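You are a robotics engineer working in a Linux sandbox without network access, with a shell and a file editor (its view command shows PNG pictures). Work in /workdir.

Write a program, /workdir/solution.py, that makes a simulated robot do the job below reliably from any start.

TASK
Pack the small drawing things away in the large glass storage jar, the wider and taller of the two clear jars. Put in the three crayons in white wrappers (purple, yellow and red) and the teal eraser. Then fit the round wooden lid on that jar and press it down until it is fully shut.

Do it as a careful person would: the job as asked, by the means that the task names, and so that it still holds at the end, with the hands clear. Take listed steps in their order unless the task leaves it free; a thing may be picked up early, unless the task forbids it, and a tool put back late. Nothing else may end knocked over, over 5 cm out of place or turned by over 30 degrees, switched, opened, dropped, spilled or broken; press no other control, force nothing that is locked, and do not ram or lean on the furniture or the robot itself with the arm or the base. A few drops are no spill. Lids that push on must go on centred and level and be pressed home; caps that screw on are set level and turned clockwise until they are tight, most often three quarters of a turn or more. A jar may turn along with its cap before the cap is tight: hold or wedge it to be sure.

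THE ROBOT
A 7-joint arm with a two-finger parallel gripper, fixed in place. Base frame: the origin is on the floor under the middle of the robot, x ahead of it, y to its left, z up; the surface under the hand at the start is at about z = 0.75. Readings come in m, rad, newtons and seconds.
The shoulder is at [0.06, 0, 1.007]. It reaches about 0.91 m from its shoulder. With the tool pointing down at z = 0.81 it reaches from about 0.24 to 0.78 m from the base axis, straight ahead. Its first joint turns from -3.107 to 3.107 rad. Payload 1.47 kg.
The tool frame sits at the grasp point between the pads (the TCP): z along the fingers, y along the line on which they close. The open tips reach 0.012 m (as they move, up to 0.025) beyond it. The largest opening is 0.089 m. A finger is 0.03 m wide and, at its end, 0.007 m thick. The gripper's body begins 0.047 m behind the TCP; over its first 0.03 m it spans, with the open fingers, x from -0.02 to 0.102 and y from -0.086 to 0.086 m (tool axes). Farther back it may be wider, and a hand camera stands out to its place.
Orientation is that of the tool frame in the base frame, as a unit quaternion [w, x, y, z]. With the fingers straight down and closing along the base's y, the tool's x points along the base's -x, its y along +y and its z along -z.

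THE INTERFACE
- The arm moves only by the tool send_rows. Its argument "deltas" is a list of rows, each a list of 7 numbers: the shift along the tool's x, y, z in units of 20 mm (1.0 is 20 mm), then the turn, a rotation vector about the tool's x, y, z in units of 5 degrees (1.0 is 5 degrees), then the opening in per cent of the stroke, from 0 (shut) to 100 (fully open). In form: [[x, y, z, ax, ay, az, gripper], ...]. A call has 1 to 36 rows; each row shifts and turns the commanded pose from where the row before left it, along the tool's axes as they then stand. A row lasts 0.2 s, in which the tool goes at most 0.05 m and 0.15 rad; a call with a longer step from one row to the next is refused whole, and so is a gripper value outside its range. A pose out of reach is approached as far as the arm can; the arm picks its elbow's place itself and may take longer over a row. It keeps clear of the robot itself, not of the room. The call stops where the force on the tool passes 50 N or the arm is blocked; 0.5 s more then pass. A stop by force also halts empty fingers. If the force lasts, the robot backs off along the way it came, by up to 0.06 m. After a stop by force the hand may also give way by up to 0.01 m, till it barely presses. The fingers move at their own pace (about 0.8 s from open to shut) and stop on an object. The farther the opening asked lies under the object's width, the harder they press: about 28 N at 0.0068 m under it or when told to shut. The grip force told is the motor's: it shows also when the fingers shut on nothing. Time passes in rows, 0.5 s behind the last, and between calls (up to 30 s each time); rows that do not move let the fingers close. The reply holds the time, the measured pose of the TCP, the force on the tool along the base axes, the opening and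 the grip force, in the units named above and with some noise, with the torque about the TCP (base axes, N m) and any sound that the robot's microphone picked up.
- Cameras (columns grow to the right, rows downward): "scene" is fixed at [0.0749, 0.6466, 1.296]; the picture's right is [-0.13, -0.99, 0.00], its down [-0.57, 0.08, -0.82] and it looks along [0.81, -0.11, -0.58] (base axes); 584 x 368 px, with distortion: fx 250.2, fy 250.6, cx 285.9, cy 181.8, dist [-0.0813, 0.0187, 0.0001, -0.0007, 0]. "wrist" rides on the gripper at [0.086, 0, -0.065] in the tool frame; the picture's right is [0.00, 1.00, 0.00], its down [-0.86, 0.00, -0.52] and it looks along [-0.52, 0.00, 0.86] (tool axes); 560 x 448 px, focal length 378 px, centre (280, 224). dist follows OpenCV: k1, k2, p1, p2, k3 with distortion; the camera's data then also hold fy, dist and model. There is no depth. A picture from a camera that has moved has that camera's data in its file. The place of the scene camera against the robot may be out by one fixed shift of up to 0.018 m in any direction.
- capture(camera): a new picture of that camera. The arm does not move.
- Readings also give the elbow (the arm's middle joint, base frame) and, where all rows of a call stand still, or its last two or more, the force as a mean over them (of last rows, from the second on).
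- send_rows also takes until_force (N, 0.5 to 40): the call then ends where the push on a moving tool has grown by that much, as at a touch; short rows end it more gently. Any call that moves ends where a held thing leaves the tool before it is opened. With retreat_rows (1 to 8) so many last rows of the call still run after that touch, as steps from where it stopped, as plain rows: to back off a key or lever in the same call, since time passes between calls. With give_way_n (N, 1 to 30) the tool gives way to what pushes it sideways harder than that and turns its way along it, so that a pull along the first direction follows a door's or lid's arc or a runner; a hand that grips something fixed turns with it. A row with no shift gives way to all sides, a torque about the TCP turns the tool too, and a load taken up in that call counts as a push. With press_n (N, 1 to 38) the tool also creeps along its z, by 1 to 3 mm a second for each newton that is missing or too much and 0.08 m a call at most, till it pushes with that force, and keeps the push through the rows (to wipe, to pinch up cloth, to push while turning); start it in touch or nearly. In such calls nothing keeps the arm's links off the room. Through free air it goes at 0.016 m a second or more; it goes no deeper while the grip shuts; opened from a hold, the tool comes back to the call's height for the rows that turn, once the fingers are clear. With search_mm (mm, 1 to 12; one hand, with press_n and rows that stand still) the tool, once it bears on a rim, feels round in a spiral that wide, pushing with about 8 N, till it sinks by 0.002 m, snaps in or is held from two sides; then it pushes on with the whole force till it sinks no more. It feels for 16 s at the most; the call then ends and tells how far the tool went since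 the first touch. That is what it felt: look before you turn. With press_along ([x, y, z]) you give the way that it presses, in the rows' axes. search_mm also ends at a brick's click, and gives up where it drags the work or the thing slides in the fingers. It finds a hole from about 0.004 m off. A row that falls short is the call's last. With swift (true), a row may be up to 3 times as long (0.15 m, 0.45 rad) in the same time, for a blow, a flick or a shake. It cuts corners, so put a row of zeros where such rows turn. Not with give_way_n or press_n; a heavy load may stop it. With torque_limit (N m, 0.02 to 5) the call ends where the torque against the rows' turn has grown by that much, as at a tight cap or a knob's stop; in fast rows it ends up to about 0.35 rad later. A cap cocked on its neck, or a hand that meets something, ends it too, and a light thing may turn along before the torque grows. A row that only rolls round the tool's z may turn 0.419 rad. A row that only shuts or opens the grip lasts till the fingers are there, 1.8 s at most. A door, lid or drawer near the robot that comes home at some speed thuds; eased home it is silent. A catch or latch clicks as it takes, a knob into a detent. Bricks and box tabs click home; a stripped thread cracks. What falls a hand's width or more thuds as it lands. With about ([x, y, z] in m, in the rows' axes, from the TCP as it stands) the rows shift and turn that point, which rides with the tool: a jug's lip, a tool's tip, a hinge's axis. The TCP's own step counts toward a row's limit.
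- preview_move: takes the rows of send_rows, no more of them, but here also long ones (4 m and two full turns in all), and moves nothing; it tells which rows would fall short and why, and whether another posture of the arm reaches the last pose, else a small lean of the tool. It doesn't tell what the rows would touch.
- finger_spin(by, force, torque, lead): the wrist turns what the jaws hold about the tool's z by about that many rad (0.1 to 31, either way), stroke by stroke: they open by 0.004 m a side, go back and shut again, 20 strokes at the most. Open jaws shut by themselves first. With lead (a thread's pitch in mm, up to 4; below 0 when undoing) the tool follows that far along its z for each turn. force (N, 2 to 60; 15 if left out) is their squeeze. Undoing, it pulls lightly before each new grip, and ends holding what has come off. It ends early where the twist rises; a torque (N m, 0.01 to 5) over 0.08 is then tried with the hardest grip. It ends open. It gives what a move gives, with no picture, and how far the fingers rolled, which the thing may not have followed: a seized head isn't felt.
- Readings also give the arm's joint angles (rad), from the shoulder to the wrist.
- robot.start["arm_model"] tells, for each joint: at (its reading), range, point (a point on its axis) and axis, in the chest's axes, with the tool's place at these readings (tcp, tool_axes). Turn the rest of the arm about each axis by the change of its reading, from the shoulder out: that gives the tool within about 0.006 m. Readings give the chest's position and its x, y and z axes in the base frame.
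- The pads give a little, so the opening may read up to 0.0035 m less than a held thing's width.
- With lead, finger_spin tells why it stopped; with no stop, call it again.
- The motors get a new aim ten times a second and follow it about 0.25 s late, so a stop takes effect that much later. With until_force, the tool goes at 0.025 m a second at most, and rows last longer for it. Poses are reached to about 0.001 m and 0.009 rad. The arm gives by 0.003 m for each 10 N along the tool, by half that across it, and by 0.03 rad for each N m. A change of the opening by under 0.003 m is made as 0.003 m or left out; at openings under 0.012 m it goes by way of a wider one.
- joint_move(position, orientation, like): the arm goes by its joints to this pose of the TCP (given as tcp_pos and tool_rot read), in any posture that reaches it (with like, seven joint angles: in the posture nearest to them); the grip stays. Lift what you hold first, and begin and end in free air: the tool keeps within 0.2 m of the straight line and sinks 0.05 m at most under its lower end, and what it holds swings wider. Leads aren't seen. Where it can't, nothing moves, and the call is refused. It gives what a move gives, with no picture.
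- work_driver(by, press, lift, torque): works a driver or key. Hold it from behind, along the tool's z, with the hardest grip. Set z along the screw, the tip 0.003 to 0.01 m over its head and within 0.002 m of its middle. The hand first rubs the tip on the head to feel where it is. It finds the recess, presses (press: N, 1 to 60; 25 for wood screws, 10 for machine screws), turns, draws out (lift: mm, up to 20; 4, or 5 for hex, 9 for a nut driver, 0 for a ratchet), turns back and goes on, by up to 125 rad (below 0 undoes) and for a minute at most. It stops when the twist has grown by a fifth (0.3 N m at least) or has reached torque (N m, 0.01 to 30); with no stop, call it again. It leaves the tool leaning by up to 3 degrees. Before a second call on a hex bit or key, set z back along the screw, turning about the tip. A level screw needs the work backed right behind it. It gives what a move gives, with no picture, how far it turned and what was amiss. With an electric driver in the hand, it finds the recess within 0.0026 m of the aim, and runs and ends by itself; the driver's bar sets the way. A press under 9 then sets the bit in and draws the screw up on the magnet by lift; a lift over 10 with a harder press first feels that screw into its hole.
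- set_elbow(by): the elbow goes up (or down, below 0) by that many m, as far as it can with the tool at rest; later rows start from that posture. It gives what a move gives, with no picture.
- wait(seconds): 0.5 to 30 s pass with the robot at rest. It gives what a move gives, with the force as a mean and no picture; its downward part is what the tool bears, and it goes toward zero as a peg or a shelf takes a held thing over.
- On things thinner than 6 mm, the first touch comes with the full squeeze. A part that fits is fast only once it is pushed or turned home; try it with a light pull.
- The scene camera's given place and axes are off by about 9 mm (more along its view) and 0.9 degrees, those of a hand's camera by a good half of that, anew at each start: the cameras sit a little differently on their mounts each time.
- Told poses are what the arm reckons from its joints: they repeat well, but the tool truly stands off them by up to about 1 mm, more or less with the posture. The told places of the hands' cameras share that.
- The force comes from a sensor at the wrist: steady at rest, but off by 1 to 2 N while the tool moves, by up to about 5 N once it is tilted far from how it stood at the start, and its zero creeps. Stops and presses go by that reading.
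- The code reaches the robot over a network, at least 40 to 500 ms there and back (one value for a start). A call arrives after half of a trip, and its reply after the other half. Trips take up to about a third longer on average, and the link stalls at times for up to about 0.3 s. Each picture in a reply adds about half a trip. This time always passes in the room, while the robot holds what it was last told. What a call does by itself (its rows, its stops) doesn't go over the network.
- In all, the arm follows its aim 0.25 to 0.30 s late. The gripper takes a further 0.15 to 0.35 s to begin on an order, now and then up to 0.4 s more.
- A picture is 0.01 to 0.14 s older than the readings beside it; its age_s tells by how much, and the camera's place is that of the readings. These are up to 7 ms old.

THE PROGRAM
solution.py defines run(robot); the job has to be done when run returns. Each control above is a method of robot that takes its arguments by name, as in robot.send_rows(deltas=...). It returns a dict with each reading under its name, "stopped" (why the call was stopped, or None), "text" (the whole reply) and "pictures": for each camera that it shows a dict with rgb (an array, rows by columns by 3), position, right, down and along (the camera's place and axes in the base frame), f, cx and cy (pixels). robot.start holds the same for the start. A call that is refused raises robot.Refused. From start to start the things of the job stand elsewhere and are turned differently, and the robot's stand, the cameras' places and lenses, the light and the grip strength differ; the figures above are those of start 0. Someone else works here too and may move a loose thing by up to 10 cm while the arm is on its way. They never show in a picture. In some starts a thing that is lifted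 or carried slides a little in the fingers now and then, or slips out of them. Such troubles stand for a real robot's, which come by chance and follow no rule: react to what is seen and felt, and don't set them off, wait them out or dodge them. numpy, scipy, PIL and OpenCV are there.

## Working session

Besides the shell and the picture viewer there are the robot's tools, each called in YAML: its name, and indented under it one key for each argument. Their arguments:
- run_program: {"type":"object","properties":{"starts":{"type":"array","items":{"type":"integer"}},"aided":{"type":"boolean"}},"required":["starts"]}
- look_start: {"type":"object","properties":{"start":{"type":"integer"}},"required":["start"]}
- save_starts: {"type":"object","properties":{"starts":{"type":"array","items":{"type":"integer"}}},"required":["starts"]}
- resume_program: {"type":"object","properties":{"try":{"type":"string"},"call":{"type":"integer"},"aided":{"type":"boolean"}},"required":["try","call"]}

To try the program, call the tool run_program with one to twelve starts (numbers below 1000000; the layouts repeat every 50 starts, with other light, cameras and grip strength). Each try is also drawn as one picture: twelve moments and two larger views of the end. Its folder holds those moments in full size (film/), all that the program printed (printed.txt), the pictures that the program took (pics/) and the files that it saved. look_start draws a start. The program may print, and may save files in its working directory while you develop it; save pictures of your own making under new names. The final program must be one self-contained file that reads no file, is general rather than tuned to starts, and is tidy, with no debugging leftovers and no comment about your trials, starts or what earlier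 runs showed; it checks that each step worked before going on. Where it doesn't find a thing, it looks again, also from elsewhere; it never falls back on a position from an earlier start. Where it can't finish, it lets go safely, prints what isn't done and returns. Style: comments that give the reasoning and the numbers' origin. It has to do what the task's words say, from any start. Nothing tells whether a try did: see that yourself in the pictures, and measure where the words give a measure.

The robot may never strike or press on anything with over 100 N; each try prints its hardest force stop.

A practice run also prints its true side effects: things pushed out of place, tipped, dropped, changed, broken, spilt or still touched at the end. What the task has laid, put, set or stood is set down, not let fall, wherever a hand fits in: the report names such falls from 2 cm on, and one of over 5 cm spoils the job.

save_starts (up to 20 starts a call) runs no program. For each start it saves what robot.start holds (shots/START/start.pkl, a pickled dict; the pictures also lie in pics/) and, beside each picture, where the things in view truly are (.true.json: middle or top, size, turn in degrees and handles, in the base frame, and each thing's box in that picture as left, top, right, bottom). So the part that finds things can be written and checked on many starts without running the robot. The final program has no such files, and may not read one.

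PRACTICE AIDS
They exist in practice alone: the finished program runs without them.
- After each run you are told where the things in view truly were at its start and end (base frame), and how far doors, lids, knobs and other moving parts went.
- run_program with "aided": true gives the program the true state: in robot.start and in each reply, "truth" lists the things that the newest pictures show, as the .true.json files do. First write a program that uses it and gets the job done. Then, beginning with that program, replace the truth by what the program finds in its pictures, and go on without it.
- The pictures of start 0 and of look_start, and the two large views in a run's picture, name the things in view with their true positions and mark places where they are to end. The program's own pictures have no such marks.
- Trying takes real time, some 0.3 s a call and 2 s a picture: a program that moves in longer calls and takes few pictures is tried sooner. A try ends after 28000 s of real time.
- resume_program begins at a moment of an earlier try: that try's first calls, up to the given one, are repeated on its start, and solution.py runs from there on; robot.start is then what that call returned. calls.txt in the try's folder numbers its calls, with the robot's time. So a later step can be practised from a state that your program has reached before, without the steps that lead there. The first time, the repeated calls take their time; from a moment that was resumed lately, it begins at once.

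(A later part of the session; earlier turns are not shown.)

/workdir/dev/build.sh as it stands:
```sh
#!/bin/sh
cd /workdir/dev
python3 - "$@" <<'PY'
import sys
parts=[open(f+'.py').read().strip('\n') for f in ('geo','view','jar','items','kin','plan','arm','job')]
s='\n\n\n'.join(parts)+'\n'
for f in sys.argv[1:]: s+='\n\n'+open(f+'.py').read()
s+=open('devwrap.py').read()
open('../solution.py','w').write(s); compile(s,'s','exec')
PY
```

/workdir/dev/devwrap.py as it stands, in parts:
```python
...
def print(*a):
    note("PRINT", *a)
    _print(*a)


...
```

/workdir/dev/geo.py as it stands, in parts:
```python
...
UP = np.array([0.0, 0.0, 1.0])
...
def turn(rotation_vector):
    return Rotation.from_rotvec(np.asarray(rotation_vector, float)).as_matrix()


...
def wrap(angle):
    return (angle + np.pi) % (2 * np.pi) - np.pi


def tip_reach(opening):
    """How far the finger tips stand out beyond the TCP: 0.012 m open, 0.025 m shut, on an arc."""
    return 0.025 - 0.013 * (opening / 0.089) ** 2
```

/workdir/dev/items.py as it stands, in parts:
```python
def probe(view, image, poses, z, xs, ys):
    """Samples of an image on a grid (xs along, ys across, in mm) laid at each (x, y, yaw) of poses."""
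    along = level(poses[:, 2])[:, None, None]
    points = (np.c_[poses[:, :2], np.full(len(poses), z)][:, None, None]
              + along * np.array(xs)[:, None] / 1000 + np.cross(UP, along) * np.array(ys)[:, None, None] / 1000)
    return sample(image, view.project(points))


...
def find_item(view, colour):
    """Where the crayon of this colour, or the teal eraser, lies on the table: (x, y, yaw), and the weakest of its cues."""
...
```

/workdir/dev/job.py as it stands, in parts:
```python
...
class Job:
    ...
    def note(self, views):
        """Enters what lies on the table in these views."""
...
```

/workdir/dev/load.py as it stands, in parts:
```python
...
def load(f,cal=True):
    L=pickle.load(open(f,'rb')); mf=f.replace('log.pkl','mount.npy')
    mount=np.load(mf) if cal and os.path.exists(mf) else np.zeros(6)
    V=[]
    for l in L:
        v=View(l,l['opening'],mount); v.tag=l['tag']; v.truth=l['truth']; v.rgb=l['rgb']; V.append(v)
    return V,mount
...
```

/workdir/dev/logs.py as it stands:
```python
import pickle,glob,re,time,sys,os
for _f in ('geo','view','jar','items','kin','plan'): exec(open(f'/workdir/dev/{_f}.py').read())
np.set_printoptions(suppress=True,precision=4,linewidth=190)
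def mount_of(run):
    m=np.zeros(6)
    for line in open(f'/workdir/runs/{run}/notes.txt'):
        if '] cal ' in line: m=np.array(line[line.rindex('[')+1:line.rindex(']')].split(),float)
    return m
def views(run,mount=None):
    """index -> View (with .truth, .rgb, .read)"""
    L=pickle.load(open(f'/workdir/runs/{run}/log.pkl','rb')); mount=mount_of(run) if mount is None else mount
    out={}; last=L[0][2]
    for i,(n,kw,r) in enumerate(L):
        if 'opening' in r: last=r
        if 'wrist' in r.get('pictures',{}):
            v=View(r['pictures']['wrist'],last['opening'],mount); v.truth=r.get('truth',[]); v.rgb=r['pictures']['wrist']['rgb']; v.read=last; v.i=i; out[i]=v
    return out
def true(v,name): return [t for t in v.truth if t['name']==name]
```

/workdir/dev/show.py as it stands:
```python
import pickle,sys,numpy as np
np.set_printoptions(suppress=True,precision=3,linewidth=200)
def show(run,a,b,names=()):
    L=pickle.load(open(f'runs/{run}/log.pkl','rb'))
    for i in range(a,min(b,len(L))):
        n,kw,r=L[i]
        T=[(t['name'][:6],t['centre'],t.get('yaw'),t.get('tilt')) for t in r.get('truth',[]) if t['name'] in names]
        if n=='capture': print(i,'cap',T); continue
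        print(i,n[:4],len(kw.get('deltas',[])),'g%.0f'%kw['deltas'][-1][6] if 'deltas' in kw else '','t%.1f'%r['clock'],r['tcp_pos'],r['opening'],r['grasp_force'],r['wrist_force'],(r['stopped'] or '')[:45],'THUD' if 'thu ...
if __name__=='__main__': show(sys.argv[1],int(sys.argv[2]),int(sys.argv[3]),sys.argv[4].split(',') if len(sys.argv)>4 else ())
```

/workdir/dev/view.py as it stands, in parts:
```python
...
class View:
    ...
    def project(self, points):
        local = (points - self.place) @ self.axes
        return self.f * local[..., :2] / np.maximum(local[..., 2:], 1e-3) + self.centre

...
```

View /workdir/v/a.png

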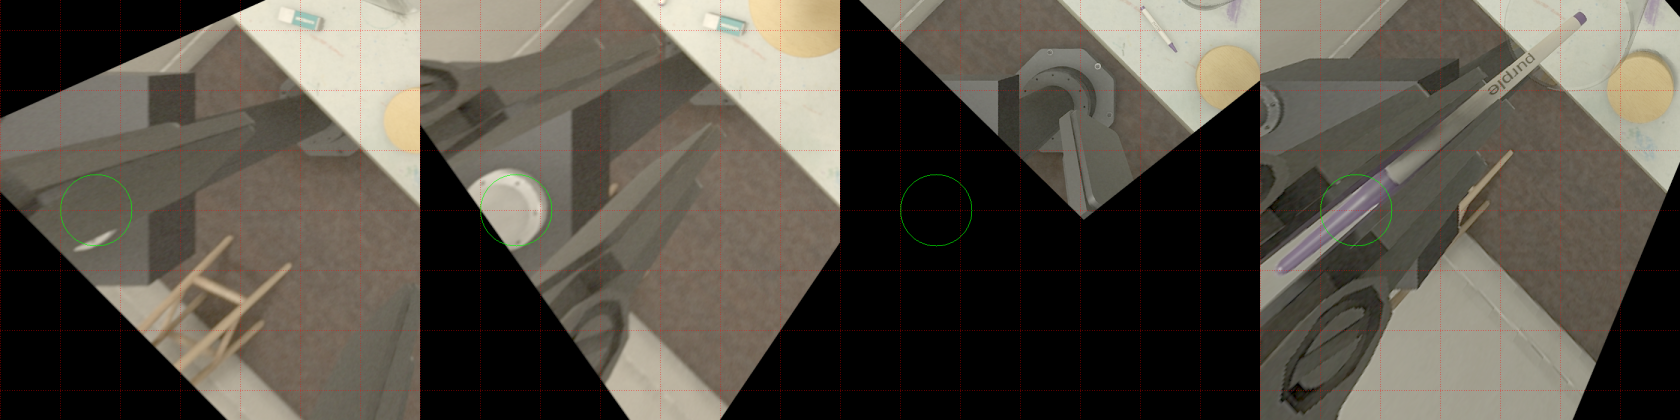

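```bash
cd /workdir; for s in 14 15 16 17 18 19 20 21; do echo == $s; grep -E "PRINT|heard|left the" runs/016_start$s/notes.txt | grep -v "lid" | cut -c1-90; done; cat > dev/jumps.py <<'E'
import pickle,sys,numpy as np
# things that changed place between two sightings although the hand was never near
for run in sys.argv[1:]:
    L=pickle.load(open(f'runs/{run}/log.pkl','rb')); last={}; near={}
    tcp=None
    for i,(n,kw,r) in enumerate(L):
        if 'tcp_pos' in r:
            tcp=np.array(r['tcp_pos']); t=r['clock']
        if n in('capture','start'):
            T=[t for t in r.get('truth',[]) if t['name'] in('crayon','eraser','lid','glass storage jar')]
            for name in ('crayon','eraser','lid','glass storage jar'):
                for th in [t for t in T if t['name']==name]:
                    c=np.array(th['centre']); old=last.setdefault(name,[])
                    if c[2]<0.77 and c[2]>0.74 or name.startswith('glass'):
                        d=[np.linalg.norm(c-o) for o in old]
                        if not d or min(d)>0.012:
                            if len(old)>=(3 if name=='crayon' else 1): print(run,i,'t%.0f'%t,name,c,'%.3f'%min(d),'tcp',tcp)
                            old.append(c)
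E
python3 dev/jumps.py 015_start0 016_start{14,15,16,17,18,19,20,21} 2>&1 | grep -v " lid "
```

```text
== 14
[37] PRINT purple crayon True
[58] PRINT yellow crayon True
[81] PRINT red crayon True
[107] PRINT teal eraser: it does not stay in one place
[133] PRINT teal eraser: it does not stay in one place
[159] PRINT teal eraser: it does not stay in one place
[185] PRINT teal eraser: it does not stay in one place
[211] PRINT teal eraser: it does not stay in one place
[237] PRINT teal eraser: it does not stay in one place
[237] PRINT teal eraser False
[248]    stopped: stopped in row 3: the held thing left the tool; the commanded pose is no
[287]    stopped: stopped in row 4: the held thing left the tool; the commanded pose is no
== 15
[37] PRINT purple crayon True
[58]     heard: thud
[75] PRINT yellow crayon: it slipped out on the way
[97] PRINT yellow crayon False
[118] PRINT red crayon True
[140] PRINT teal eraser True
[208]    stopped: stopped in row 3: the held thing left the tool; the commanded pose is no
== 16
[38] PRINT purple crayon True
[50] PRINT yellow crayon: the fingers missed it
[76] PRINT yellow crayon True
[97] PRINT red crayon True
[118] PRINT teal eraser True
[145]    stopped: stopped in row 14: the held thing left the tool; the commanded pose is n
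[145]     heard: thud
stopped in row 14: the held thing left the tool;
[182]    stopped: the held thing left the tool; the commanded pose is now the measured one
[182]     heard: thud
stopped: the held thing left the tool; the comma
== 17
[37] PRINT purple crayon True
[58] PRINT yellow crayon True
[79] PRINT red crayon True
[100]     heard: thud
[117] PRINT teal eraser: it slipped out on the way
[139] PRINT teal eraser False
[164]    stopped: stopped in row 3: the held thing left the tool; the commanded pose is no
== 18
[28] PRINT purple crayon: the fingers missed it
[56] PRINT purple crayon True
[77] PRINT yellow crayon True
[99] PRINT red crayon True
[121] PRINT teal eraser True
[161]     heard: thud
[162]     heard: thud
== 19
[38] PRINT purple crayon True
[61] PRINT yellow crayon True
[82] PRINT red crayon True
[98]    stopped: stopped in row 3: the held thing left the tool; the commanded pose is now
[99] PRINT teal eraser: the fingers missed it
[118] PRINT teal eraser: the fingers missed it
[144] PRINT teal eraser True
[156]    stopped: stopped in row 3: the held thing left the tool; the commanded pose is no
[214]     heard: thud, thud
[215]     heard: thud, thud
== 20
[37]     heard: thud
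[54] PRINT purple crayon: it slipped out on the way
[76] PRINT purple crayon False
[98] PRINT yellow crayon True
[121] PRINT red crayon True
[133]    stopped: stopped in row 13: the held thing left the tool; the commanded pose is n
[133]     heard: thud
stopped in row 13: the held thing left the tool;
[133] PRINT teal eraser: it slipped out as it was lifted
[149]    stopped: stopped in row 8: the held thing left the tool; the commanded pose is no
[149]     heard: thud
stopped in row 8: the held thing left the tool; 
[149] PRINT teal eraser: it slipped out as it was lifted
[180] PRINT teal eraser: it does not stay in one place
[230] PRINT teal eraser: the fingers missed it
[261] PRINT teal eraser: it does not stay in one place
[287] PRINT teal eraser: it does not stay in one place
[287] PRINT teal eraser False
[298]    stopped: stopped in row 3: the held thing left the tool; the commanded pose is no
[372]     heard: thud
[373]     heard: thud
== 21
[37] PRINT purple crayon True
[58] PRINT yellow crayon True
[79]     heard: thud
[96] PRINT red crayon: it slipped out on the way
[118] PRINT red crayon False
[144] PRINT teal eraser: it does not stay in one place
[170] PRINT teal eraser: it does not stay in one place
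[191] PRINT teal eraser: it does not stay in one place
[217] PRINT teal eraser: it does not stay in one place
[243] PRINT teal eraser: it does not stay in one place
[264] PRINT teal eraser: it does not stay in one place
[264] PRINT teal eraser False
[294]    stopped: the held thing left the tool; the commanded pose is now the measured one
[294]     heard: thud, thud
stopped: the held thing left the tool; the
[318]    stopped: stopped in row 3: the held thing left the tool; the commanded pose is no
[377]     heard: snap
[377] press 12 [ 0.0001 -0.0004 -0.0001] [-4.1, -2.2, 11.7] heard: snap
015_start0 19 t33 eraser [0.396 0.693 0.756] 0.306 tcp [0.3375 0.5275 1.0698]
015_start0 42 t69 crayon [0.7   0.258 0.763] 0.342 tcp [0.256  0.5811 1.0703]
015_start0 65 t108 crayon [0.693 0.268 0.768] 0.013 tcp [0.3536 0.2898 1.0703]
016_start14 40 t68 crayon [0.638 0.305 0.759] 0.236 tcp [0.2242 0.5362 1.0698]
016_start14 40 t68 eraser [0.361 0.728 0.756] 0.442 tcp [0.2242 0.5362 1.0698]
016_start15 60 t96 crayon [0.506 0.385 0.764] 0.113 tcp [0.1959 0.5492 1.1429]
016_start15 100 t148 eraser [0.325 0.764 0.756] 0.148 tcp [0.3127 0.5631 1.0701]
016_start16 41 t66 crayon [0.566 0.346 0.762] 0.115 tcp [0.3341 0.3715 1.0703]
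016_start16 45 t71 eraser [0.396 0.693 0.756] 0.292 tcp [0.3338 0.3718 0.9003]
016_start16 54 t88 crayon [0.378 0.28  0.754] 0.081 tcp [0.1961 0.5487 1.1432]
016_start16 121 t194 crayon [0.556 0.35  0.769] 0.013 tcp [0.5849 0.1098 1.0702]
016_start17 40 t66 crayon [0.587 0.371 0.766] 0.207 tcp [0.3197 0.5928 1.0701]
016_start17 40 t66 eraser [0.325 0.764 0.756] 0.229 tcp [0.3197 0.5928 1.0701]
016_start17 255 t368 glass storage jar [0.587 0.381 0.832] 0.012 tcp [0.5507 0.2308 1.0701]
016_start18 32 t48 crayon [0.375 0.474 0.754] 0.092 tcp [0.1957 0.5491 1.143 ]
016_start18 59 t90 crayon [0.463 0.248 0.765] 0.134 tcp [0.4801 0.3369 1.0698]
016_start18 181 t264 eraser [0.396 0.693 0.756] 0.428 tcp [0.3302 0.5576 1.1459]
016_start19 41 t74 crayon [0.403 0.283 0.759] 0.153 tcp [0.1267 0.5321 1.0702]
016_start19 41 t74 eraser [0.325 0.764 0.756] 0.090 tcp [0.1267 0.5321 1.0702]
016_start19 85 t150 crayon [0.412 0.278 0.769] 0.014 tcp [0.3207 0.6399 1.0701]
016_start19 103 t177 eraser [0.312 0.683 0.756] 0.013 tcp [0.1956 0.549  1.1429]
016_start19 147 t249 eraser [0.39  0.297 0.766] 0.390 tcp [0.5437 0.1746 1.0696]
016_start20 39 t59 crayon [0.529 0.428 0.759] 0.150 tcp [0.1961 0.5489 1.1423]
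016_start20 72 t100 eraser [0.361 0.728 0.756] 0.214 tcp [0.3303 0.5577 1.1454]
016_start20 124 t177 crayon [0.521 0.423 0.767] 0.012 tcp [0.2475 0.5286 1.0699]
016_start21 40 t70 crayon [0.564 0.317 0.759] 0.122 tcp [0.3475 0.5459 1.0701]
016_start21 40 t70 eraser [0.396 0.693 0.756] 0.318 tcp [0.3475 0.5459 1.0701]
```

```bash
cd /workdir; python3 dev/show.py 016_start16 42 52 crayon -t | cut -c1-260; python3 dev/show.py 016_start18 20 30 crayon -t | cut -c1-260; echo; python3 dev/show.py 016_start20 122 152 eraser -t | cut -c1-200; echo; python3 dev/show.py 016_start19 86 120 eraser -t | cut -c1-200
```

```text
42 send 1 g36 t68.6 [0.334, 0.3715, 1.0703] 0.0319 0.1 [0.2, 0.5, 1.5]   [('crayon', [0.566, 0.346, 0.762], -23.0, 16), ('crayon', [0.361, 0.359, 0.754], -24.0, 0), ('crayon', [0.215, 0.645, 0.754], -6.0, 0)]
43 send 6 g36 t70.4 [0.3341, 0.372, 0.9002] 0.0319 0.1 [-0.3, 0.7, 1.4]   [('crayon', [0.566, 0.346, 0.762], -23.0, 16), ('crayon', [0.361, 0.359, 0.754], -24.0, 0), ('crayon', [0.215, 0.645, 0.754], -6.0, 0)]
44 send 1 g36 t71.2 [0.3338, 0.3718, 0.9003] 0.0319 0.0 [0.0, 0.5, 1.6]   [('crayon', [0.566, 0.346, 0.762], -23.0, 16), ('crayon', [0.361, 0.359, 0.754], -24.0, 0), ('crayon', [0.215, 0.645, 0.754], -6.0, 0)]
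45 cap [('crayon', [0.566, 0.346, 0.762], -23.0, 16), ('crayon', [0.361, 0.359, 0.754], -24.0, 0), ('crayon', [0.215, 0.645, 0.754], -6.0, 0)]
46 send 4 g36 t73.0 [0.3339, 0.3709, 0.8095] 0.0319 0.0 [0.0, 0.5, 1.3]   [('crayon', [0.566, 0.346, 0.762], -23.0, 16), ('crayon', [0.379, 0.303, 0.754], -24.0, 129), ('crayon', [0.215, 0.645, 0.754], -6.0, 0)]
47 send 6 g36 t74.9 [0.3335, 0.3708, 0.7801] 0.0319 0.0 [-0.2, 0.6, 1.4]   [('crayon', [0.566, 0.346, 0.762], -23.0, 16), ('crayon', [0.378, 0.28, 0.754], -24.0, 151), ('crayon', [0.215, 0.645, 0.754], -6.0, 0)]
48 send 3 g0 t77.1 [0.3334, 0.3709, 0.7801] 0.0 22.6 [-0.1, 0.5, 1.5]   [('crayon', [0.566, 0.346, 0.762], -23.0, 16), ('crayon', [0.378, 0.28, 0.754], -24.0, 151), ('crayon', [0.215, 0.645, 0.754], -6.0, 0)]
49 send 3 g36 t78.9 [0.3335, 0.3709, 0.7801] 0.0319 0.1 [0.0, 0.4, 1.4]   [('crayon', [0.566, 0.346, 0.762], -23.0, 16), ('crayon', [0.378, 0.28, 0.754], -24.0, 151), ('crayon', [0.215, 0.645, 0.754], -6.0, 0)]
50 send 11 g36 t81.7 [0.3317, 0.3712, 1.0691] 0.0319 0.0 [0.3, 0.5, 1.4]   [('crayon', [0.566, 0.346, 0.762], -23.0, 16), ('crayon', [0.378, 0.28, 0.754], -24.0, 151), ('crayon', [0.215, 0.645, 0.754], -6.0, 0)]
51 send 3 g100 t84.1 [0.3317, 0.3712, 1.0694] 0.0887 0.0 [0.0, 0.5, 1.4]   [('crayon', [0.566, 0.346, 0.762], -23.0, 16), ('crayon', [0.378, 0.28, 0.754], -24.0, 151), ('crayon', [0.215, 0.645, 0.754], -6.0, 0)]
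20 send 1 g36 t29.8 [0.4836, 0.4453, 1.07] 0.0324 0.0 [0.4, 0.2, 0.0]   [('crayon', [0.467, 0.466, 0.754], 128.0, 0), ('crayon', [0.535, 0.361, 0.754], 70.0, 0), ('crayon', [0.3, 0.402, 0.754], 31.0, 0)]
21 send 6 g36 t31.6 [0.4836, 0.4448, 0.9017] 0.0324 0.0 [1.0, 0.5, -0.1]   [('crayon', [0.467, 0.466, 0.754], 128.0, 0), ('crayon', [0.535, 0.361, 0.754], 70.0, 0), ('crayon', [0.3, 0.402, 0.754], 31.0, 0)]
22 send 1 g36 t32.3 [0.4836, 0.4445, 0.9012] 0.0324 0.1 [0.4, 0.4, -0.2]   [('crayon', [0.467, 0.466, 0.754], 128.0, 0), ('crayon', [0.535, 0.361, 0.754], 70.0, 0), ('crayon', [0.3, 0.402, 0.754], 31.0, 0)]
23 cap [('crayon', [0.467, 0.466, 0.754], 128.0, 0), ('crayon', [0.535, 0.361, 0.754], 70.0, 0), ('crayon', [0.3, 0.402, 0.754], 31.0, 0)]
24 send 4 g36 t34.2 [0.4837, 0.4458, 0.8098] 0.0324 0.1 [0.2, 0.2, -0.6]   [('crayon', [0.391, 0.485, 0.754], 127.0, 39), ('crayon', [0.535, 0.361, 0.754], 70.0, 0), ('crayon', [0.3, 0.402, 0.754], 31.0, 0)]
25 send 6 g36 t36.0 [0.4846, 0.4455, 0.7803] 0.0324 0.1 [0.2, 0.4, 0.2]   [('crayon', [0.375, 0.474, 0.754], 127.0, 55), ('crayon', [0.535, 0.361, 0.754], 70.0, 0), ('crayon', [0.3, 0.402, 0.754], 31.0, 0)]
26 send 3 g0 t37.8 [0.4853, 0.4449, 0.7803] 0.0 20.2 [0.2, 0.3, -0.2]   [('crayon', [0.375, 0.474, 0.754], 127.0, 55), ('crayon', [0.535, 0.361, 0.754], 70.0, 0), ('crayon', [0.3, 0.402, 0.754], 31.0, 0)]
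27 send 3 g36 t39.6 [0.4853, 0.4449, 0.7804] 0.032 0.0 [0.2, 0.1, -0.3]   [('crayon', [0.375, 0.474, 0.754], 127.0, 55), ('crayon', [0.535, 0.361, 0.754], 70.0, 0), ('crayon', [0.3, 0.402, 0.754], 31.0, 0)]
28 send 11 g36 t42.5 [0.4849, 0.4445, 1.0705] 0.032 0.0 [0.6, 0.3, 0.1]   [('crayon', [0.375, 0.474, 0.754], 127.0, 55), ('crayon', [0.535, 0.361, 0.754], 70.0, 0), ('crayon', [0.3, 0.402, 0.754], 31.0, 0)]
29 send 3 g100 t45.1 [0.4848, 0.4445, 1.0705] 0.0884 0.1 [0.5, 0.6, 0.2]   [('crayon', [0.375, 0.474, 0.754], 127.0, 55), ('crayon', [0.535, 0.361, 0.754], 70.0, 0), ('crayon', [0.3, 0.402, 0.754], 31.0, 0)]

122 join 0  t176.5 [0.247, 0.5285, 1.07] 0.0887 0.1 [-0.1, 0.1, -0.1]   [('eraser', [0.245, 0.548, 0.756], 93.0, 0), ('eraser', [0.361, 0.728, 0.756], 165.0, 0)]
123 send 1 g100 t177.3 [0.2475, 0.5286, 1.0699] 0.0887 0.1 [0.1, 0.2, 0.2]   [('eraser', [0.245, 0.548, 0.756], 93.0, 0), ('eraser', [0.361, 0.728, 0.756], 165.0, 0)]
124 cap [('eraser', [0.245, 0.548, 0.756], 93.0, 0), ('eraser', [0.361, 0.728, 0.756], 165.0, 0)]
125 send 1 g52 t179.2 [0.2474, 0.5287, 1.0698] 0.0459 0.0 [0.0, 0.0, -0.2]   [('eraser', [0.245, 0.548, 0.756], 93.0, 0), ('eraser', [0.361, 0.728, 0.756], 165.0, 0)]
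126 send 6 g52 t181.0 [0.2474, 0.5285, 0.8997] 0.0459 0.0 [-0.1, 0.4, 0.4]   [('eraser', [0.245, 0.548, 0.756], 93.0, 0), ('eraser', [0.361, 0.728, 0.756], 165.0, 0)]
127 send 1 g52 t181.8 [0.2479, 0.5282, 0.9003] 0.0459 0.0 [0.0, 0.1, -0.1]   [('eraser', [0.245, 0.548, 0.756], 93.0, 0), ('eraser', [0.361, 0.728, 0.756], 165.0, 0)]
128 cap [('eraser', [0.245, 0.548, 0.756], 93.0, 0), ('eraser', [0.361, 0.728, 0.756], 165.0, 0)]
129 send 4 g52 t183.5 [0.2454, 0.5285, 0.8089] 0.0459 0.0 [0.1, -0.2, 0.4]   [('eraser', [0.245, 0.548, 0.756], 93.0, 0), ('eraser', [0.361, 0.728, 0.756], 165.0, 0)]
130 send 6 g52 t185.2 [0.2434, 0.5274, 0.7793] 0.0459 0.1 [0.3, -0.1, 0.1]   [('eraser', [0.245, 0.548, 0.756], 93.0, 0), ('eraser', [0.361, 0.728, 0.756], 165.0, 0)]
131 send 3 g15 t187.0 [0.2434, 0.5275, 0.7796] 0.0221 18.4 [0.1, 0.3, 0.7]   [('eraser', [0.242, 0.548, 0.756], 93.0, 1), ('eraser', [0.361, 0.728, 0.756], 165.0, 0)]
132 send 13 g15 t190.1 [0.247, 0.5287, 1.0613] 0.0129 0.1 [-0.3, -0.1, 0.3] stopped in row 13: the held thing left the to THUD []
133 send 3 g100 t192.1 [0.2472, 0.5288, 1.0616] 0.0887 0.1 [-0.2, 0.2, 0.0]   []
134 join 0  t193.9 [0.1961, 0.5492, 1.1429] 0.0887 0.1 [0.0, -0.1, 0.3]   []
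135 send 1 g100 t194.7 [0.1962, 0.549, 1.1427] 0.0887 0.0 [-0.2, 0.1, 0.0]   []
136 cap []
137 send 1 g100 t196.1 [0.1962, 0.549, 1.1427] 0.0887 0.1 [0.1, -0.1, -0.1]   []
138 join 0  t198.1 [0.2549, 0.5223, 1.0696] 0.0887 0.0 [0.0, 0.1, -0.2]   []
139 send 1 g100 t198.8 [0.2548, 0.5226, 1.07] 0.0887 0.1 [0.0, -0.3, -0.2]   []
140 cap []
141 send 1 g60 t200.4 [0.2548, 0.5226, 1.07] 0.0527 0.1 [0.1, 0.0, 0.0]   []
142 send 6 g60 t202.2 [0.2559, 0.5238, 0.9007] 0.0527 0.0 [0.3, 0.4, 0.2]   []
143 send 1 g60 t203.0 [0.2555, 0.5234, 0.9004] 0.0527 0.0 [0.2, 0.2, -0.1]   []
144 cap []
145 send 4 g60 t204.6 [0.2549, 0.5244, 0.8095] 0.0527 0.0 [-0.1, 0.1, -0.1]   []
146 send 7 g60 t206.6 [0.254, 0.5242, 0.7796] 0.0527 0.1 [0.1, 0.4, 0.0]   []
147 send 3 g15 t208.4 [0.254, 0.5242, 0.7797] 0.0221 19.0 [0.3, 0.1, 0.5]   [('eraser', [0.272, 0.538, 0.756], -142.0, 180), ('eraser', [0.361, 0.728, 0.756], 165.0, 0)]
148 send 13 g15 t210.4 [0.2542, 0.5236, 0.9298] 0.0129 0.0 [-0.2, 0.0, -0.1] stopped in row 8: the held thing left the too THUD []
149 send 6 g15 t212.2 [0.2543, 0.5237, 1.0704] 0.0129 0.1 [0.0, 0.1, 0.2]   []
150 send 3 g100 t214.3 [0.2543, 0.5241, 1.0698] 0.0887 0.1 [0.1, 0.0, 0.0]   []
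151 join 0  t216.2 [0.1961, 0.5497, 1.1432] 0.0887 0.0 [0.1, 0.0, -0.5]   []

86 send 1 g100 t151.9 [0.3207, 0.6399, 1.0701] 0.0888 0.0 [-0.4, -1.0, 0.1]   [('eraser', [0.301, 0.677, 0.756], 119.0, 0), ('eraser', [0.325, 0.764, 0.756], 165.0, 0)]
87 join 0  t153.0 [0.3105, 0.6609, 1.0698] 0.0888 0.1 [-0.7, -1.0, -0.1]   [('eraser', [0.301, 0.677, 0.756], 119.0, 0), ('eraser', [0.325, 0.764, 0.756], 165.0, 0)]
88 send 1 g100 t154.0 [0.3108, 0.6607, 1.0699] 0.0888 0.1 [-0.7, -1.0, 0.2]   [('eraser', [0.301, 0.677, 0.756], 119.0, 0), ('eraser', [0.325, 0.764, 0.756], 165.0, 0)]
89 cap [('eraser', [0.301, 0.677, 0.756], 119.0, 0), ('eraser', [0.325, 0.764, 0.756], 165.0, 0)]
90 send 1 g52 t156.6 [0.3108, 0.6607, 1.0699] 0.046 0.0 [-0.7, -1.0, 0.3]   [('eraser', [0.301, 0.677, 0.756], 119.0, 0), ('eraser', [0.325, 0.764, 0.756], 165.0, 0)]
91 send 6 g52 t158.8 [0.3111, 0.6615, 0.9007] 0.046 0.1 [-0.7, -1.0, 0.0]   [('eraser', [0.301, 0.677, 0.756], 119.0, 0), ('eraser', [0.325, 0.764, 0.756], 165.0, 0)]
92 send 1 g52 t159.7 [0.3112, 0.6617, 0.9002] 0.046 0.0 [-0.5, -1.0, 0.2]   [('eraser', [0.301, 0.677, 0.756], 119.0, 0), ('eraser', [0.325, 0.764, 0.756], 165.0, 0)]
93 cap [('eraser', [0.301, 0.677, 0.756], 119.0, 0), ('eraser', [0.325, 0.764, 0.756], 165.0, 0)]
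94 send 4 g52 t161.9 [0.3101, 0.6612, 0.8098] 0.046 0.1 [-0.7, -1.8, 0.5]   [('eraser', [0.301, 0.677, 0.756], 119.0, 0), ('eraser', [0.325, 0.764, 0.756], 165.0, 0)]
95 send 7 g52 t164.0 [0.311, 0.6607, 0.7879] 0.0464 0.5 [-0.2, -0.5, 1.4] stopped in row 7: the force on the tool chang  [('eraser', [0.301, 0.677, 0.756], 119.0, 0), ('eraser', [0.325, 0.764, 0.756],
96 send 1 g52 t165.0 [0.3102, 0.6601, 0.7888] 0.046 0.1 [-0.7, -1.0, 0.1]   [('eraser', [0.301, 0.677, 0.756], 119.0, 0), ('eraser', [0.325, 0.764, 0.756], 165.0, 0)]
97 send 3 g15 t166.9 [0.3109, 0.6605, 0.7901] 0.0088 0.1 [-0.1, -1.2, 2.3] stopped in row 3: the held thing left the too  [('eraser', [0.303, 0.679, 0.756], 122.0, 0), ('eraser', [0.325, 0.764, 0.756]
98 send 3 g52 t168.6 [0.3106, 0.6604, 0.7903] 0.0456 0.1 [-0.6, -0.8, 0.0]   [('eraser', [0.312, 0.683, 0.756], 122.0, 0), ('eraser', [0.325, 0.764, 0.756], 165.0, 0)]
99 send 11 g52 t171.7 [0.3102, 0.6603, 1.0697] 0.0456 0.0 [-0.3, -0.9, 0.6]   [('eraser', [0.312, 0.683, 0.756], 122.0, 0), ('eraser', [0.325, 0.764, 0.756], 165.0, 0)]
100 send 3 g100 t173.9 [0.3101, 0.6604, 1.0696] 0.0888 0.1 [-0.3, -0.9, 0.4]   [('eraser', [0.312, 0.683, 0.756], 122.0, 0), ('eraser', [0.325, 0.764, 0.756], 165.0, 0)]
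101 join 0  t176.2 [0.1957, 0.5489, 1.1429] 0.0888 0.0 [0.9, -0.3, 0.0]   [('eraser', [0.312, 0.683, 0.756], 122.0, 0)]
102 send 1 g100 t177.2 [0.1956, 0.549, 1.1429] 0.0888 0.0 [0.7, -0.3, -0.1]   [('eraser', [0.312, 0.683, 0.756], 122.0, 0)]
103 cap [('eraser', [0.312, 0.683, 0.756], 122.0, 0)]
104 send 1 g100 t179.0 [0.1956, 0.549, 1.1429] 0.0888 0.0 [0.7, -0.3, -0.1]   [('eraser', [0.312, 0.683, 0.756], 122.0, 0)]
105 join 0  t181.4 [0.3198, 0.6698, 1.0695] 0.0888 0.1 [0.0, -0.9, -0.2]   [('eraser', [0.312, 0.683, 0.756], 122.0, 0), ('eraser', [0.325, 0.764, 0.756], 165.0, 0)]
106 send 1 g100 t182.4 [0.3197, 0.6693, 1.0701] 0.0888 0.1 [-0.2, -0.9, -0.2]   [('eraser', [0.312, 0.683, 0.756], 122.0, 0), ('eraser', [0.325, 0.764, 0.756], 165.0, 0)]
107 cap [('eraser', [0.312, 0.683, 0.756], 122.0, 0), ('eraser', [0.325, 0.764, 0.756], 165.0, 0)]
108 send 1 g52 t185.4 [0.3197, 0.6694, 1.0701] 0.046 0.1 [-0.2, -0.9, -0.1]   [('eraser', [0.312, 0.683, 0.756], 122.0, 0), ('eraser', [0.325, 0.764, 0.756], 165.0, 0)]
109 send 6 g52 t187.4 [0.3206, 0.6712, 0.9014] 0.046 0.1 [-0.3, -1.0, -0.4]   [('eraser', [0.312, 0.683, 0.756], 122.0, 0), ('eraser', [0.325, 0.764, 0.756], 165.0, 0)]
110 send 1 g52 t188.3 [0.3207, 0.671, 0.9002] 0.046 0.2 [-0.5, -0.9, 0.1]   [('eraser', [0.312, 0.683, 0.756], 122.0, 0), ('eraser', [0.325, 0.764, 0.756], 165.0, 0)]
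111 cap [('eraser', [0.312, 0.683, 0.756], 122.0, 0), ('eraser', [0.325, 0.764, 0.756], 165.0, 0)]
112 send 4 g52 t190.5 [0.3224, 0.6715, 0.81] 0.046 0.1 [-0.5, -0.8, 0.4]   [('eraser', [0.312, 0.683, 0.756], 122.0, 0), ('eraser', [0.325, 0.764, 0.756], 165.0, 0)]
113 send 1 g52 t191.5 [0.321, 0.6712, 0.8096] 0.046 0.0 [-0.6, -0.9, 0.0]   [('eraser', [0.312, 0.683, 0.756], 122.0, 0), ('eraser', [0.325, 0.764, 0.756], 165.0, 0)]
114 send 7 g52 t193.8 [0.3216, 0.6727, 0.7882] 0.046 0.2 [-0.3, -0.3, 1.6] stopped in row 7: the force on the tool chang  [('eraser', [0.312, 0.683, 0.756], 122.0, 0), ('eraser', [0.325, 0.764, 0.756]
115 send 1 g52 t194.7 [0.3223, 0.6718, 0.7886] 0.046 0.2 [-0.3, -1.2, 1.4]   [('eraser', [0.312, 0.683, 0.756], 122.0, 0), ('eraser', [0.325, 0.764, 0.756], 165.0, 0)]
116 send 3 g15 t196.6 [0.3222, 0.6726, 0.7908] 0.0132 0.1 [-0.1, -0.5, 3.2]   [('eraser', [0.31, 0.686, 0.756], 132.0, 0), ('eraser', [0.325, 0.764, 0.756], 165.0, 0)]
117 send 3 g52 t198.6 [0.3213, 0.6722, 0.7888] 0.046 0.0 [-0.4, -1.1, 0.4]   [('eraser', [0.315, 0.69, 0.756], 133.0, 0), ('eraser', [0.325, 0.764, 0.756], 165.0, 0)]
118 send 11 g52 t201.8 [0.3218, 0.6708, 1.0703] 0.046 0.1 [-0.3, -0.9, 0.4]   [('eraser', [0.315, 0.69, 0.756], 133.0, 0), ('eraser', [0.325, 0.764, 0.756], 165.0, 0)]
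119 send 3 g100 t203.9 [0.3217, 0.6708, 1.0703] 0.0888 0.0 [-0.6, -0.9, 0.2]   [('eraser', [0.315, 0.69, 0.756], 133.0, 0), ('eraser', [0.325, 0.764, 0.756], 165.0, 0)]
```

```bash
cd /workdir; cat > dev/grips.py <<'E'
exec(open('/workdir/dev/logs.py').read())
np.set_printoptions(suppress=True,precision=1,linewidth=190)
for run in sys.argv[1:]:
    L=pickle.load(open(f'runs/{run}/log.pkl','rb'))
    for line in open(f'runs/{run}/notes.txt'):
        m=re.match(r'\[(\d+)\] grip ',line)
        if not m: continue
        i=int(m[1])-1; r=L[i][2]; R=Rotation.from_quat(np.roll(r['tool_rot'],-1)).as_matrix(); p=np.array(r['tcp_pos'])
        corner=p+R@[-0.015,0,tip_reach(r['opening'])]
        T=[t for t in L[i-1][2].get('truth',[]) if t['name'] in('crayon','eraser')]
        if not T: print(run,i,'?'); continue
        t=min(T,key=lambda t:np.linalg.norm(np.array(t['centre'])-corner))
        h=np.arctan2(-R[0,1],R[1,1])
        d=(corner-t['centre'])@turn(h*UP)*1000
        print(run,i,t['name'],'corner along %.1f across %.1f z %.1f'%(d[0],d[1],(corner[2]-.75)*1000),'skew %.0f'%((np.degrees(h)-t['yaw']+90)%180-90),'op %.1f f %.0f'%(r['opening']*1000,r['grasp_force']),'then %.1f f %.0f'%(L[i+1][2]['opening']*1000,L[i+1][2]['grasp_force']),(L[i+1][2]['stopped'] or '')[:30])
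E
python3 dev/grips.py 015_start0 016_start{14,15,16,17,18,19,20,21}; sed -n '/^\[12[0-9]\]/,/^\[15[0-9]\]/p' runs/016_start20/notes.txt | cut -c1-150
```

```text
015_start0 26 crayon corner along 22.6 across 0.7 z 1.6 skew -1 op 7.9 f 28 then 7.9 f 28 
015_start0 51 crayon corner along 20.7 across 1.6 z 0.9 skew 0 op 7.9 f 28 then 7.9 f 28 
015_start0 72 crayon corner along 18.8 across -10.9 z 1.7 skew 34 op 7.9 f 28 then 7.9 f 28 
015_start0 93 eraser corner along 14.6 across 0.3 z 0.8 skew -2 op 22.0 f 27 then 22.0 f 28 
016_start14 26 crayon corner along 24.0 across -0.7 z 0.5 skew -1 op 8.0 f 24 then 8.0 f 25 
016_start14 47 crayon corner along 22.9 across -0.7 z 0.7 skew -1 op 8.0 f 25 then 8.0 f 25 
016_start14 70 crayon corner along 24.5 across -0.7 z 0.5 skew -1 op 8.0 f 25 then 8.0 f 25 
016_start15 26 crayon corner along 22.6 across -0.1 z 1.2 skew 1 op 8.0 f 28 then 8.0 f 28 
016_start15 47 crayon corner along 22.5 across -0.7 z 1.0 skew -1 op 8.0 f 28 then 8.0 f 27 
016_start15 107 crayon corner along 22.0 across -5.3 z 1.4 skew 17 op 8.0 f 28 then 8.0 f 28 
016_start15 129 eraser corner along 16.2 across 1.5 z 1.2 skew -1 op 22.0 f 23 then 22.0 f 23 
016_start16 27 crayon corner along 22.4 across -5.8 z 1.1 skew 17 op 8.1 f 28 then 8.1 f 28 
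016_start16 48 crayon corner along 71.8 across -66.0 z 1.4 skew 1 op 0.0 f 23 then 31.9 f 0 
016_start16 65 crayon corner along 22.8 across -0.6 z 2.1 skew 1 op 8.1 f 27 then 8.1 f 28 
016_start16 86 crayon corner along 24.8 across 0.9 z 0.6 skew -0 op 8.1 f 28 then 8.1 f 28 
016_start16 107 eraser corner along 15.2 across 0.0 z 0.7 skew 3 op 22.0 f 28 then 22.0 f 27 
016_start17 26 crayon corner along 22.8 across 0.6 z 1.1 skew -0 op 7.9 f 27 then 7.9 f 28 
016_start17 47 crayon corner along 21.7 across -6.8 z 1.7 skew 18 op 7.9 f 28 then 7.9 f 29 
016_start17 68 crayon corner along -26.3 across -0.2 z 1.1 skew -0 op 7.9 f 28 then 7.9 f 28 
016_start17 89 eraser corner along 15.1 across -1.3 z 1.0 skew 2 op 22.1 f 24 then 22.1 f 24 
016_start18 26 crayon corner along -98.6 across 11.9 z 1.2 skew 58 op 0.0 f 20 then 32.0 f 0 
016_start18 45 crayon corner along 21.0 across 0.4 z 0.8 skew -1 op 8.0 f 28 then 8.0 f 28 
016_start18 66 crayon corner along 17.7 across -13.3 z 2.1 skew 34 op 8.0 f 28 then 8.0 f 28 
016_start18 88 crayon corner along 21.7 across 8.5 z 1.0 skew -16 op 8.0 f 28 then 8.0 f 28 
016_start18 110 eraser corner along 15.2 across -6.0 z 0.9 skew 13 op 22.0 f 23 then 22.0 f 23 
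016_start19 27 crayon corner along 23.1 across -0.2 z 1.1 skew -0 op 8.0 f 28 then 8.0 f 28 
016_start19 50 crayon corner along 21.7 across 7.5 z 1.8 skew -17 op 8.0 f 28 then 8.0 f 29 
016_start19 71 crayon corner along 21.4 across -0.0 z 0.8 skew -0 op 8.0 f 27 then 8.0 f 28 
016_start19 97 eraser corner along 14.2 across 1.1 z 11.5 skew -2 op 8.8 f 0 then 45.6 f 0 
016_start19 116 eraser corner along 12.8 across 2.9 z 11.9 skew 1 op 13.2 f 0 then 46.0 f 0 
016_start19 133 eraser corner along 5.1 across 2.0 z 1.4 skew 1 op 22.0 f 28 then 22.0 f 28 
016_start20 26 crayon corner along 25.6 across -0.9 z 1.4 skew -0 op 8.2 f 22 then 8.2 f 23 
016_start20 87 crayon corner along 25.3 across 0.3 z 1.4 skew 0 op 8.2 f 23 then 8.2 f 22 
016_start20 110 crayon corner along 24.7 across -0.1 z 0.9 skew -0 op 8.2 f 23 then 8.2 f 23 
016_start20 131 eraser corner along 15.7 across -2.9 z 1.5 skew 1 op 22.1 f 18 then 12.9 f 0 stopped in row 13: the held th
016_start20 147 ?
016_start20 228 ?
016_start21 26 crayon corner along 22.3 across 0.3 z 0.7 skew 1 op 7.9 f 28 then 7.9 f 27 
016_start21 47 crayon corner along 21.6 across 5.4 z 0.5 skew -16 op 7.9 f 28 then 7.9 f 28 
016_start21 68 crayon corner along 22.9 across 1.3 z 1.5 skew 1 op 7.9 f 28 then 7.9 f 28 
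[121] PRINT red crayon True
[121] grasp teal [ 3.1416  0.     -0.72    0.      0.25  ] [ 1.1767 -0.1115 -0.037   2.1159  0.6757  0.6189 -1.0457]
[125] sight teal [0.2466 0.5477 1.608 ] 0.8111921
[125] jar check [-0.001 -0.001  0.   ] 0.0000 0.0000
[125] jar near [-0.0832  0.0602  0.    ] 0.585 0.186
[129] sight teal [0.2438 0.5479 1.6282] 0.93900555
[129] jar check [-0.001 -0.001  0.   ] 0.0000 0.0000
[129] jar near [-0.094   0.0644  0.    ] 0.0953 0.367
[131] down [-0.0016 -0.0003  0.0002] [0.3, -0.1, 0.1]
[132] grip 0.0221 18.400 [0.1, 0.3, 0.7]
[133]    stopped: stopped in row 13: the held thing left the tool; the commanded pose is now the measured on
[133]     heard: thud
stopped in row 13: the held thing left the tool;
[133] PRINT teal eraser: it slipped out as it was lifted
[137] item purple [0.35]
[137] item yellow [0.35]
[137] item red [0.35]
[137] item teal [0.92]
[137] grasp teal [ 0.   -0.3  -0.72  0.    0.25] [ 1.2752 -0.113   0.0389  2.1121 -0.6924  0.6467  1.0879]
[141] sight teal [0.2679 0.5387 4.1865] 0.9610477
[141] jar check [0.004  0.0006 0.    ] 0.467 2.080
[145] sight teal [0.2665 0.5401 4.134 ] 0.9402981
[145] jar check [-0.001 -0.001  0.   ] 0.0000 0.0000
[145] jar near [-0.0633  0.0916  0.    ] 0.0484 1.241
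[147] down [-0.0004  0.0001  0.0005] [0.1, 0.4, 0.0]
[148] grip 0.0221 19.000 [0.3, 0.1, 0.5]
[149]    stopped: stopped in row 8: the held thing left the tool; the commanded pose is now the measured one
[149]     heard: thud
stopped in row 8: the held thing left the tool; 
[149] PRINT teal eraser: it slipped out as it was lifted
[154] item purple [0.35]
```

```bash
cd /workdir; sed -n '128,136p' runs/016_start20/calls.txt | cut -c1-160; cat > dev/x4.py <<'E'
class _S(dict): pass
def run(robot):
    st = robot.start
    note(list(st.keys()))
    tool = Rotation.from_quat(np.roll(st["tool_rot"], -1)).as_matrix()
    def rows(d, n): return [[*(tool.T @ d / n / 0.02), 0, 0, 0, 100 * 0.013 / 0.089]] * n
    robot.capture(camera="wrist")
    for k in range(14):
        r = robot.send_rows(deltas=rows(0.02 * UP, 1))
        c = robot.capture(camera="wrist")
        note(r["clock"], r["tcp_pos"], r["opening"], r["grasp_force"], [(np.round((np.array(t["centre"]) - r["tcp_pos"]) * 1000), t["yaw"], t["tilt"]) for t in c["truth"] if t["name"] == "eraser"][:1])
E
sh dev/build.sh x4
```

```text
128 181.9 s capture
129 183.5 s send_rows
130 185.2 s send_rows
131 187.0 s send_rows
132 190.1 s send_rows
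133 192.1 s send_rows
134 193.9 s joint_move
135 194.7 s send_rows
136 194.8 s capture
```

resume_program:
  try: "016_start20"
  call: 131
  aided: true

```text
start 20: the program ran to its end; ended at 200 s after 29 calls; force stops 0; side effects: none; picture: runs/020_start20/film.png
truly, at the start (base frame, m): crayon middle [0.393, 0.365, 0.754], turned 131.0 degrees; glass storage jar middle [0.53, 0.426, 0.832], turned -79.0 degrees; crayon middle [0.354, 0.583, 0.754], turned 31.0 degrees; crayon middle [0.189, 0.474, 0.754], turned 131.0 degrees; eraser middle [0.245, 0.548, 0.756], turned 93.0 degrees
truly, at the end (base frame, m): crayon middle [0.53, 0.424, 0.759], turned 22.0 degrees; glass storage jar middle [0.53, 0.426, 0.832], turned -79.0 degrees; crayon middle [0.532, 0.427, 0.767], turned 99.0 degrees; crayon middle [0.521, 0.423, 0.767], turned 114.0 degrees; eraser middle [0.26, 0.544, 0.756], turned -155.0 degrees; eraser middle [0.361, 0.728, 0.756], turned 165.0 degrees; bamboo slats middle [0.453, 0.72, 0.763], turned to 62.3 degrees (shut 62.0, open 0.0); bamboo slats middle [0.466, 0.707, 0.764], turned to 2.3 degrees (shut 30.0, open 0.0); red paintbrush middle [0.472, 0.709, 0.757], turned -45.0 degrees; bamboo slats middle [0.445, 0.727, 0.757], turned to 115.5 degrees (shut 115.0, open 0.0); bamboo slats middle [0.478, 0.694, 0.759], turned to 33.7 degrees (shut 34.0, open 0.0); bamboo slats middle [0.447, 0.725, 0.751], turned to -0.0 degrees (shut 30.0, open 0.0); bamboo slats middle [0.463, 0.709, 0.751], turned to 0.0 degrees (shut 30.0, open 0.0); bamboo slats middle [0.49, 0.683, 0.754], turned to -33.7 degrees (shut -34.0, open 0.0); bamboo slats middle [0.487, 0.685, 0.751], turned to -0.0 degrees (shut 30.0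, open 0.0); bamboo slats middle [0.505, 0.667, 0.754], turned to 0.0 degrees (shut 30.0, open 0.0)
truly, parts that move: brass hook turns from 0 (shut) to 80 (open) degrees: 80 at the start, 80 to 80 on the way, 80 at the end; wooden paint box lid turns from 0 (shut) to 112 (open) degrees: 112 at the start, 112 to 112 on the way, 112 at the end; bamboo slats turns from 100 (shut) to 0 (open) degrees: 100.2 at the start, 100.2 to 100.2 on the way, 100.2 at the end; bamboo slats turns from 58 (shut) to 0 (open) degrees: 57.9 at the start, 57.9 to 57.9 on the way, 57.9 at the end; bamboo slats turns from 48 (shut) to 0 (open) degrees: 47.8 at the start, 47.8 to 47.8 on the way, 47.8 at the end; bamboo slats turns from -9 (shut) to 0 (open) degrees: -8.8 at the start, -8.8 to -8.8 on the way, -8.8 at the end; bamboo slats turns from 30 (shut) to 0 (open) degrees: -0 at the start, -0 to -0 on the way, -0 at the end; bamboo slats turns from -17 (shut) to 0 (open) degrees: -17 at the start, -17 to -17 on the way, -17 at the end
```

```bash
cd /workdir; cat runs/020*/notes.txt
```

```text
[1] ['stopped', 'text', 'clock', 'tcp_pos', 'tool_rot', 'wrist_force', 'mean force', 'ft_torque', 'opening', 'grasp_force', 'joint angles', 'elbow', "joints allow a turn about the tool's z of", 'chest position', 'chest axes', 'truth', 'pictures', 'arm_model']
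[4] 187.900 [0.244, 0.5267, 0.7989] 0.0221 18.900 [(array([ -1.,  21., -24.]), 93.0, 1)]
[6] 188.700 [0.2431, 0.5265, 0.8193] 0.0221 18.300 [(array([ -1.,  21., -23.]), 93.0, 1)]
[8] 189.600 [0.2437, 0.5267, 0.8396] 0.0221 18.300 [(array([ -1.,  20., -24.]), 93.0, 1)]
[10] 190.500 [0.2436, 0.5267, 0.8593] 0.0221 19.000 [(array([ -2.,  20., -23.]), 93.0, 1)]
[12] 191.300 [0.2431, 0.5264, 0.8784] 0.0221 18.400 [(array([ -1.,  21., -23.]), 93.0, 1)]
[14] 192.200 [0.2434, 0.5264, 0.899] 0.0221 18.600 [(array([ -1.,  21., -24.]), 93.0, 1)]
[16] 193.000 [0.2435, 0.527, 0.9194] 0.0221 18.000 [(array([ -2.,  21., -23.]), 93.0, 1)]
[18] 194.100 [0.2434, 0.5273, 0.9396] 0.0221 18.100 [(array([ -1.,  21., -24.]), 93.0, 1)]
[20] 194.900 [0.2435, 0.5269, 0.9589] 0.0221 18.400 [(array([ -2.,  20., -24.]), 93.0, 1)]
[21]    stopped: stopped in row 1: the held thing left the tool; the commanded pose is now the measured one
[21]     heard: thud
stopped in row 1: the held thing left the tool; 
[22] 196.100 [0.2434, 0.5274, 0.9791] 0.0129 0.1000 [(array([  17.,   17., -223.]), -155.0, 180)]
[24] 196.900 [0.243, 0.5273, 0.9988] 0.0129 0.0000 [(array([  17.,   17., -243.]), -155.0, 180)]
[26] 197.800 [0.2429, 0.5272, 1.0191] 0.0129 0.1000 [(array([  17.,   17., -263.]), -155.0, 180)]
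[28] 198.600 [0.243, 0.527, 1.0398] 0.0129 0.0000 [(array([  17.,   17., -284.]), -155.0, 180)]
[30] 199.500 [0.2432, 0.5276, 1.0584] 0.0129 0.1000 [(array([  17.,   16., -302.]), -155.0, 180)]
```

```bash
cd /workdir; cat > /tmp/s.py <<'E'
exec(open('/workdir/dev/logs.py').read())
ims=[]
for run,idx in (('016_start14',(84,88)),('016_start21',(121,125)),('016_start20',(128,157,161)),('016_start19',(89,93)),('016_start17',(82,86)),('016_start16',(104,))):
  Vs=views(run)
  for i in idx:
    v=Vs[min(Vs,key=lambda k:abs(k-i))]
    T=[t for t in true(v,'eraser') if abs(t['yaw']-165)>0.5]
    pose,sure=find_item(v,'teal')
    c=v.project(np.r_[pose[:2],0.756]); 
    w=0.06*v.f/np.linalg.norm(v.place-np.r_[pose[:2],0.756])
    im=cv2.getRectSubPix(v.rgb,(int(2*w),int(2*w)),tuple(map(float,c)))[...,::-1]; im=cv2.resize(im,(260,260),interpolation=cv2.INTER_CUBIC)
    box=np.r_[pose[:2],0.762]+np.array([[-31,-11,0],[31,-11,0],[31,11,0],[-31,11,0]])/1000@turn(pose[2]*UP).T
    for p in (v.project(box)-c)*130/w+130: cv2.circle(im,tuple(int(x) for x in p),2,(0,0,255),-1)
    cv2.putText(im,f'{run[9:]} {v.i} {sure:.2f}',(2,14),0,0.5,(255,255,255)); ims.append(im)
    if T:
        tp=np.array([[*T[0]['centre'][:2],np.radians(T[0]['yaw'])]])
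        print(run,v.i,(pose[:2]-tp[0,:2])*1000,np.degrees(wrap(pose[2]-tp[0,2])).round(), 'white',probe(v,v.tone,tp,0.762,(12,20,27),(-7,0,7)).mean((0,1,2)).round(2),'table',probe(v,v.tone,tp,0.75,(-42,-50),(-7,0,7)).mean((0,1,2)).round(2),'sleeve',probe(v,v.tone,tp,0.762,(-25,-10,3),(-8,8)).mean((0,1,2)).round(2))
cv2.imwrite('/workdir/v/a.png',np.vstack([np.hstack(ims[:6]),np.hstack(ims[6:12])]))
E
python3 /tmp/s.py
```

```text
016_start14 84 [-1.691   0.0243] -0.0 white [-0.27  0.05 -0.02] table [-0.22  0.01 -0.02] sleeve [-0.86 -0.57  0.04]
016_start14 88 [19.656  -7.1985] 179.0 white [-0.32  0.05 -0.02] table [-0.02 -0.    0.  ] sleeve [-0.68 -0.51  0.06]
016_start21 121 [-0.5076 -0.1174] 1.0 white [-0.12  0.05 -0.01] table [-0.03  0.   -0.  ] sleeve [-0.58 -0.48  0.05]
016_start21 125 [24.4775  0.3933] 178.0 white [-0.19  0.05 -0.02] table [-0.01  0.01  0.  ] sleeve [-0.55 -0.46  0.05]
016_start20 128 [-1.6475 -0.2272] 1.0 white [0.1  0.04 0.02] table [-0.39  0.01 -0.03] sleeve [-0.58 -0.44  0.05]
016_start19 89 [-0.2939  1.7404] 0.0 white [0.1  0.03 0.02] table [-0.07  0.01 -0.01] sleeve [-0.41 -0.4   0.06]
016_start19 93 [0.153  1.6124] -2.0 white [0.1  0.03 0.02] table [-0.33  0.02 -0.04] sleeve [-0.58 -0.44  0.06]
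016_start17 82 [-1.0384  0.9284] -1.0 white [0.13 0.03 0.03] table [-0.09 -0.   -0.01] sleeve [-0.42 -0.4   0.07]
016_start17 86 [-1.7074  0.1218] 3.0 white [0.14 0.03 0.03] table [-0.34  0.   -0.02] sleeve [-0.54 -0.46  0.07]
016_start16 104 [ 0.0998 -0.0007] 3.0 white [-0.11  0.04  0.  ] table [-0.04 -0.03 -0.  ] sleeve [-0.4  -0.36  0.07]
```

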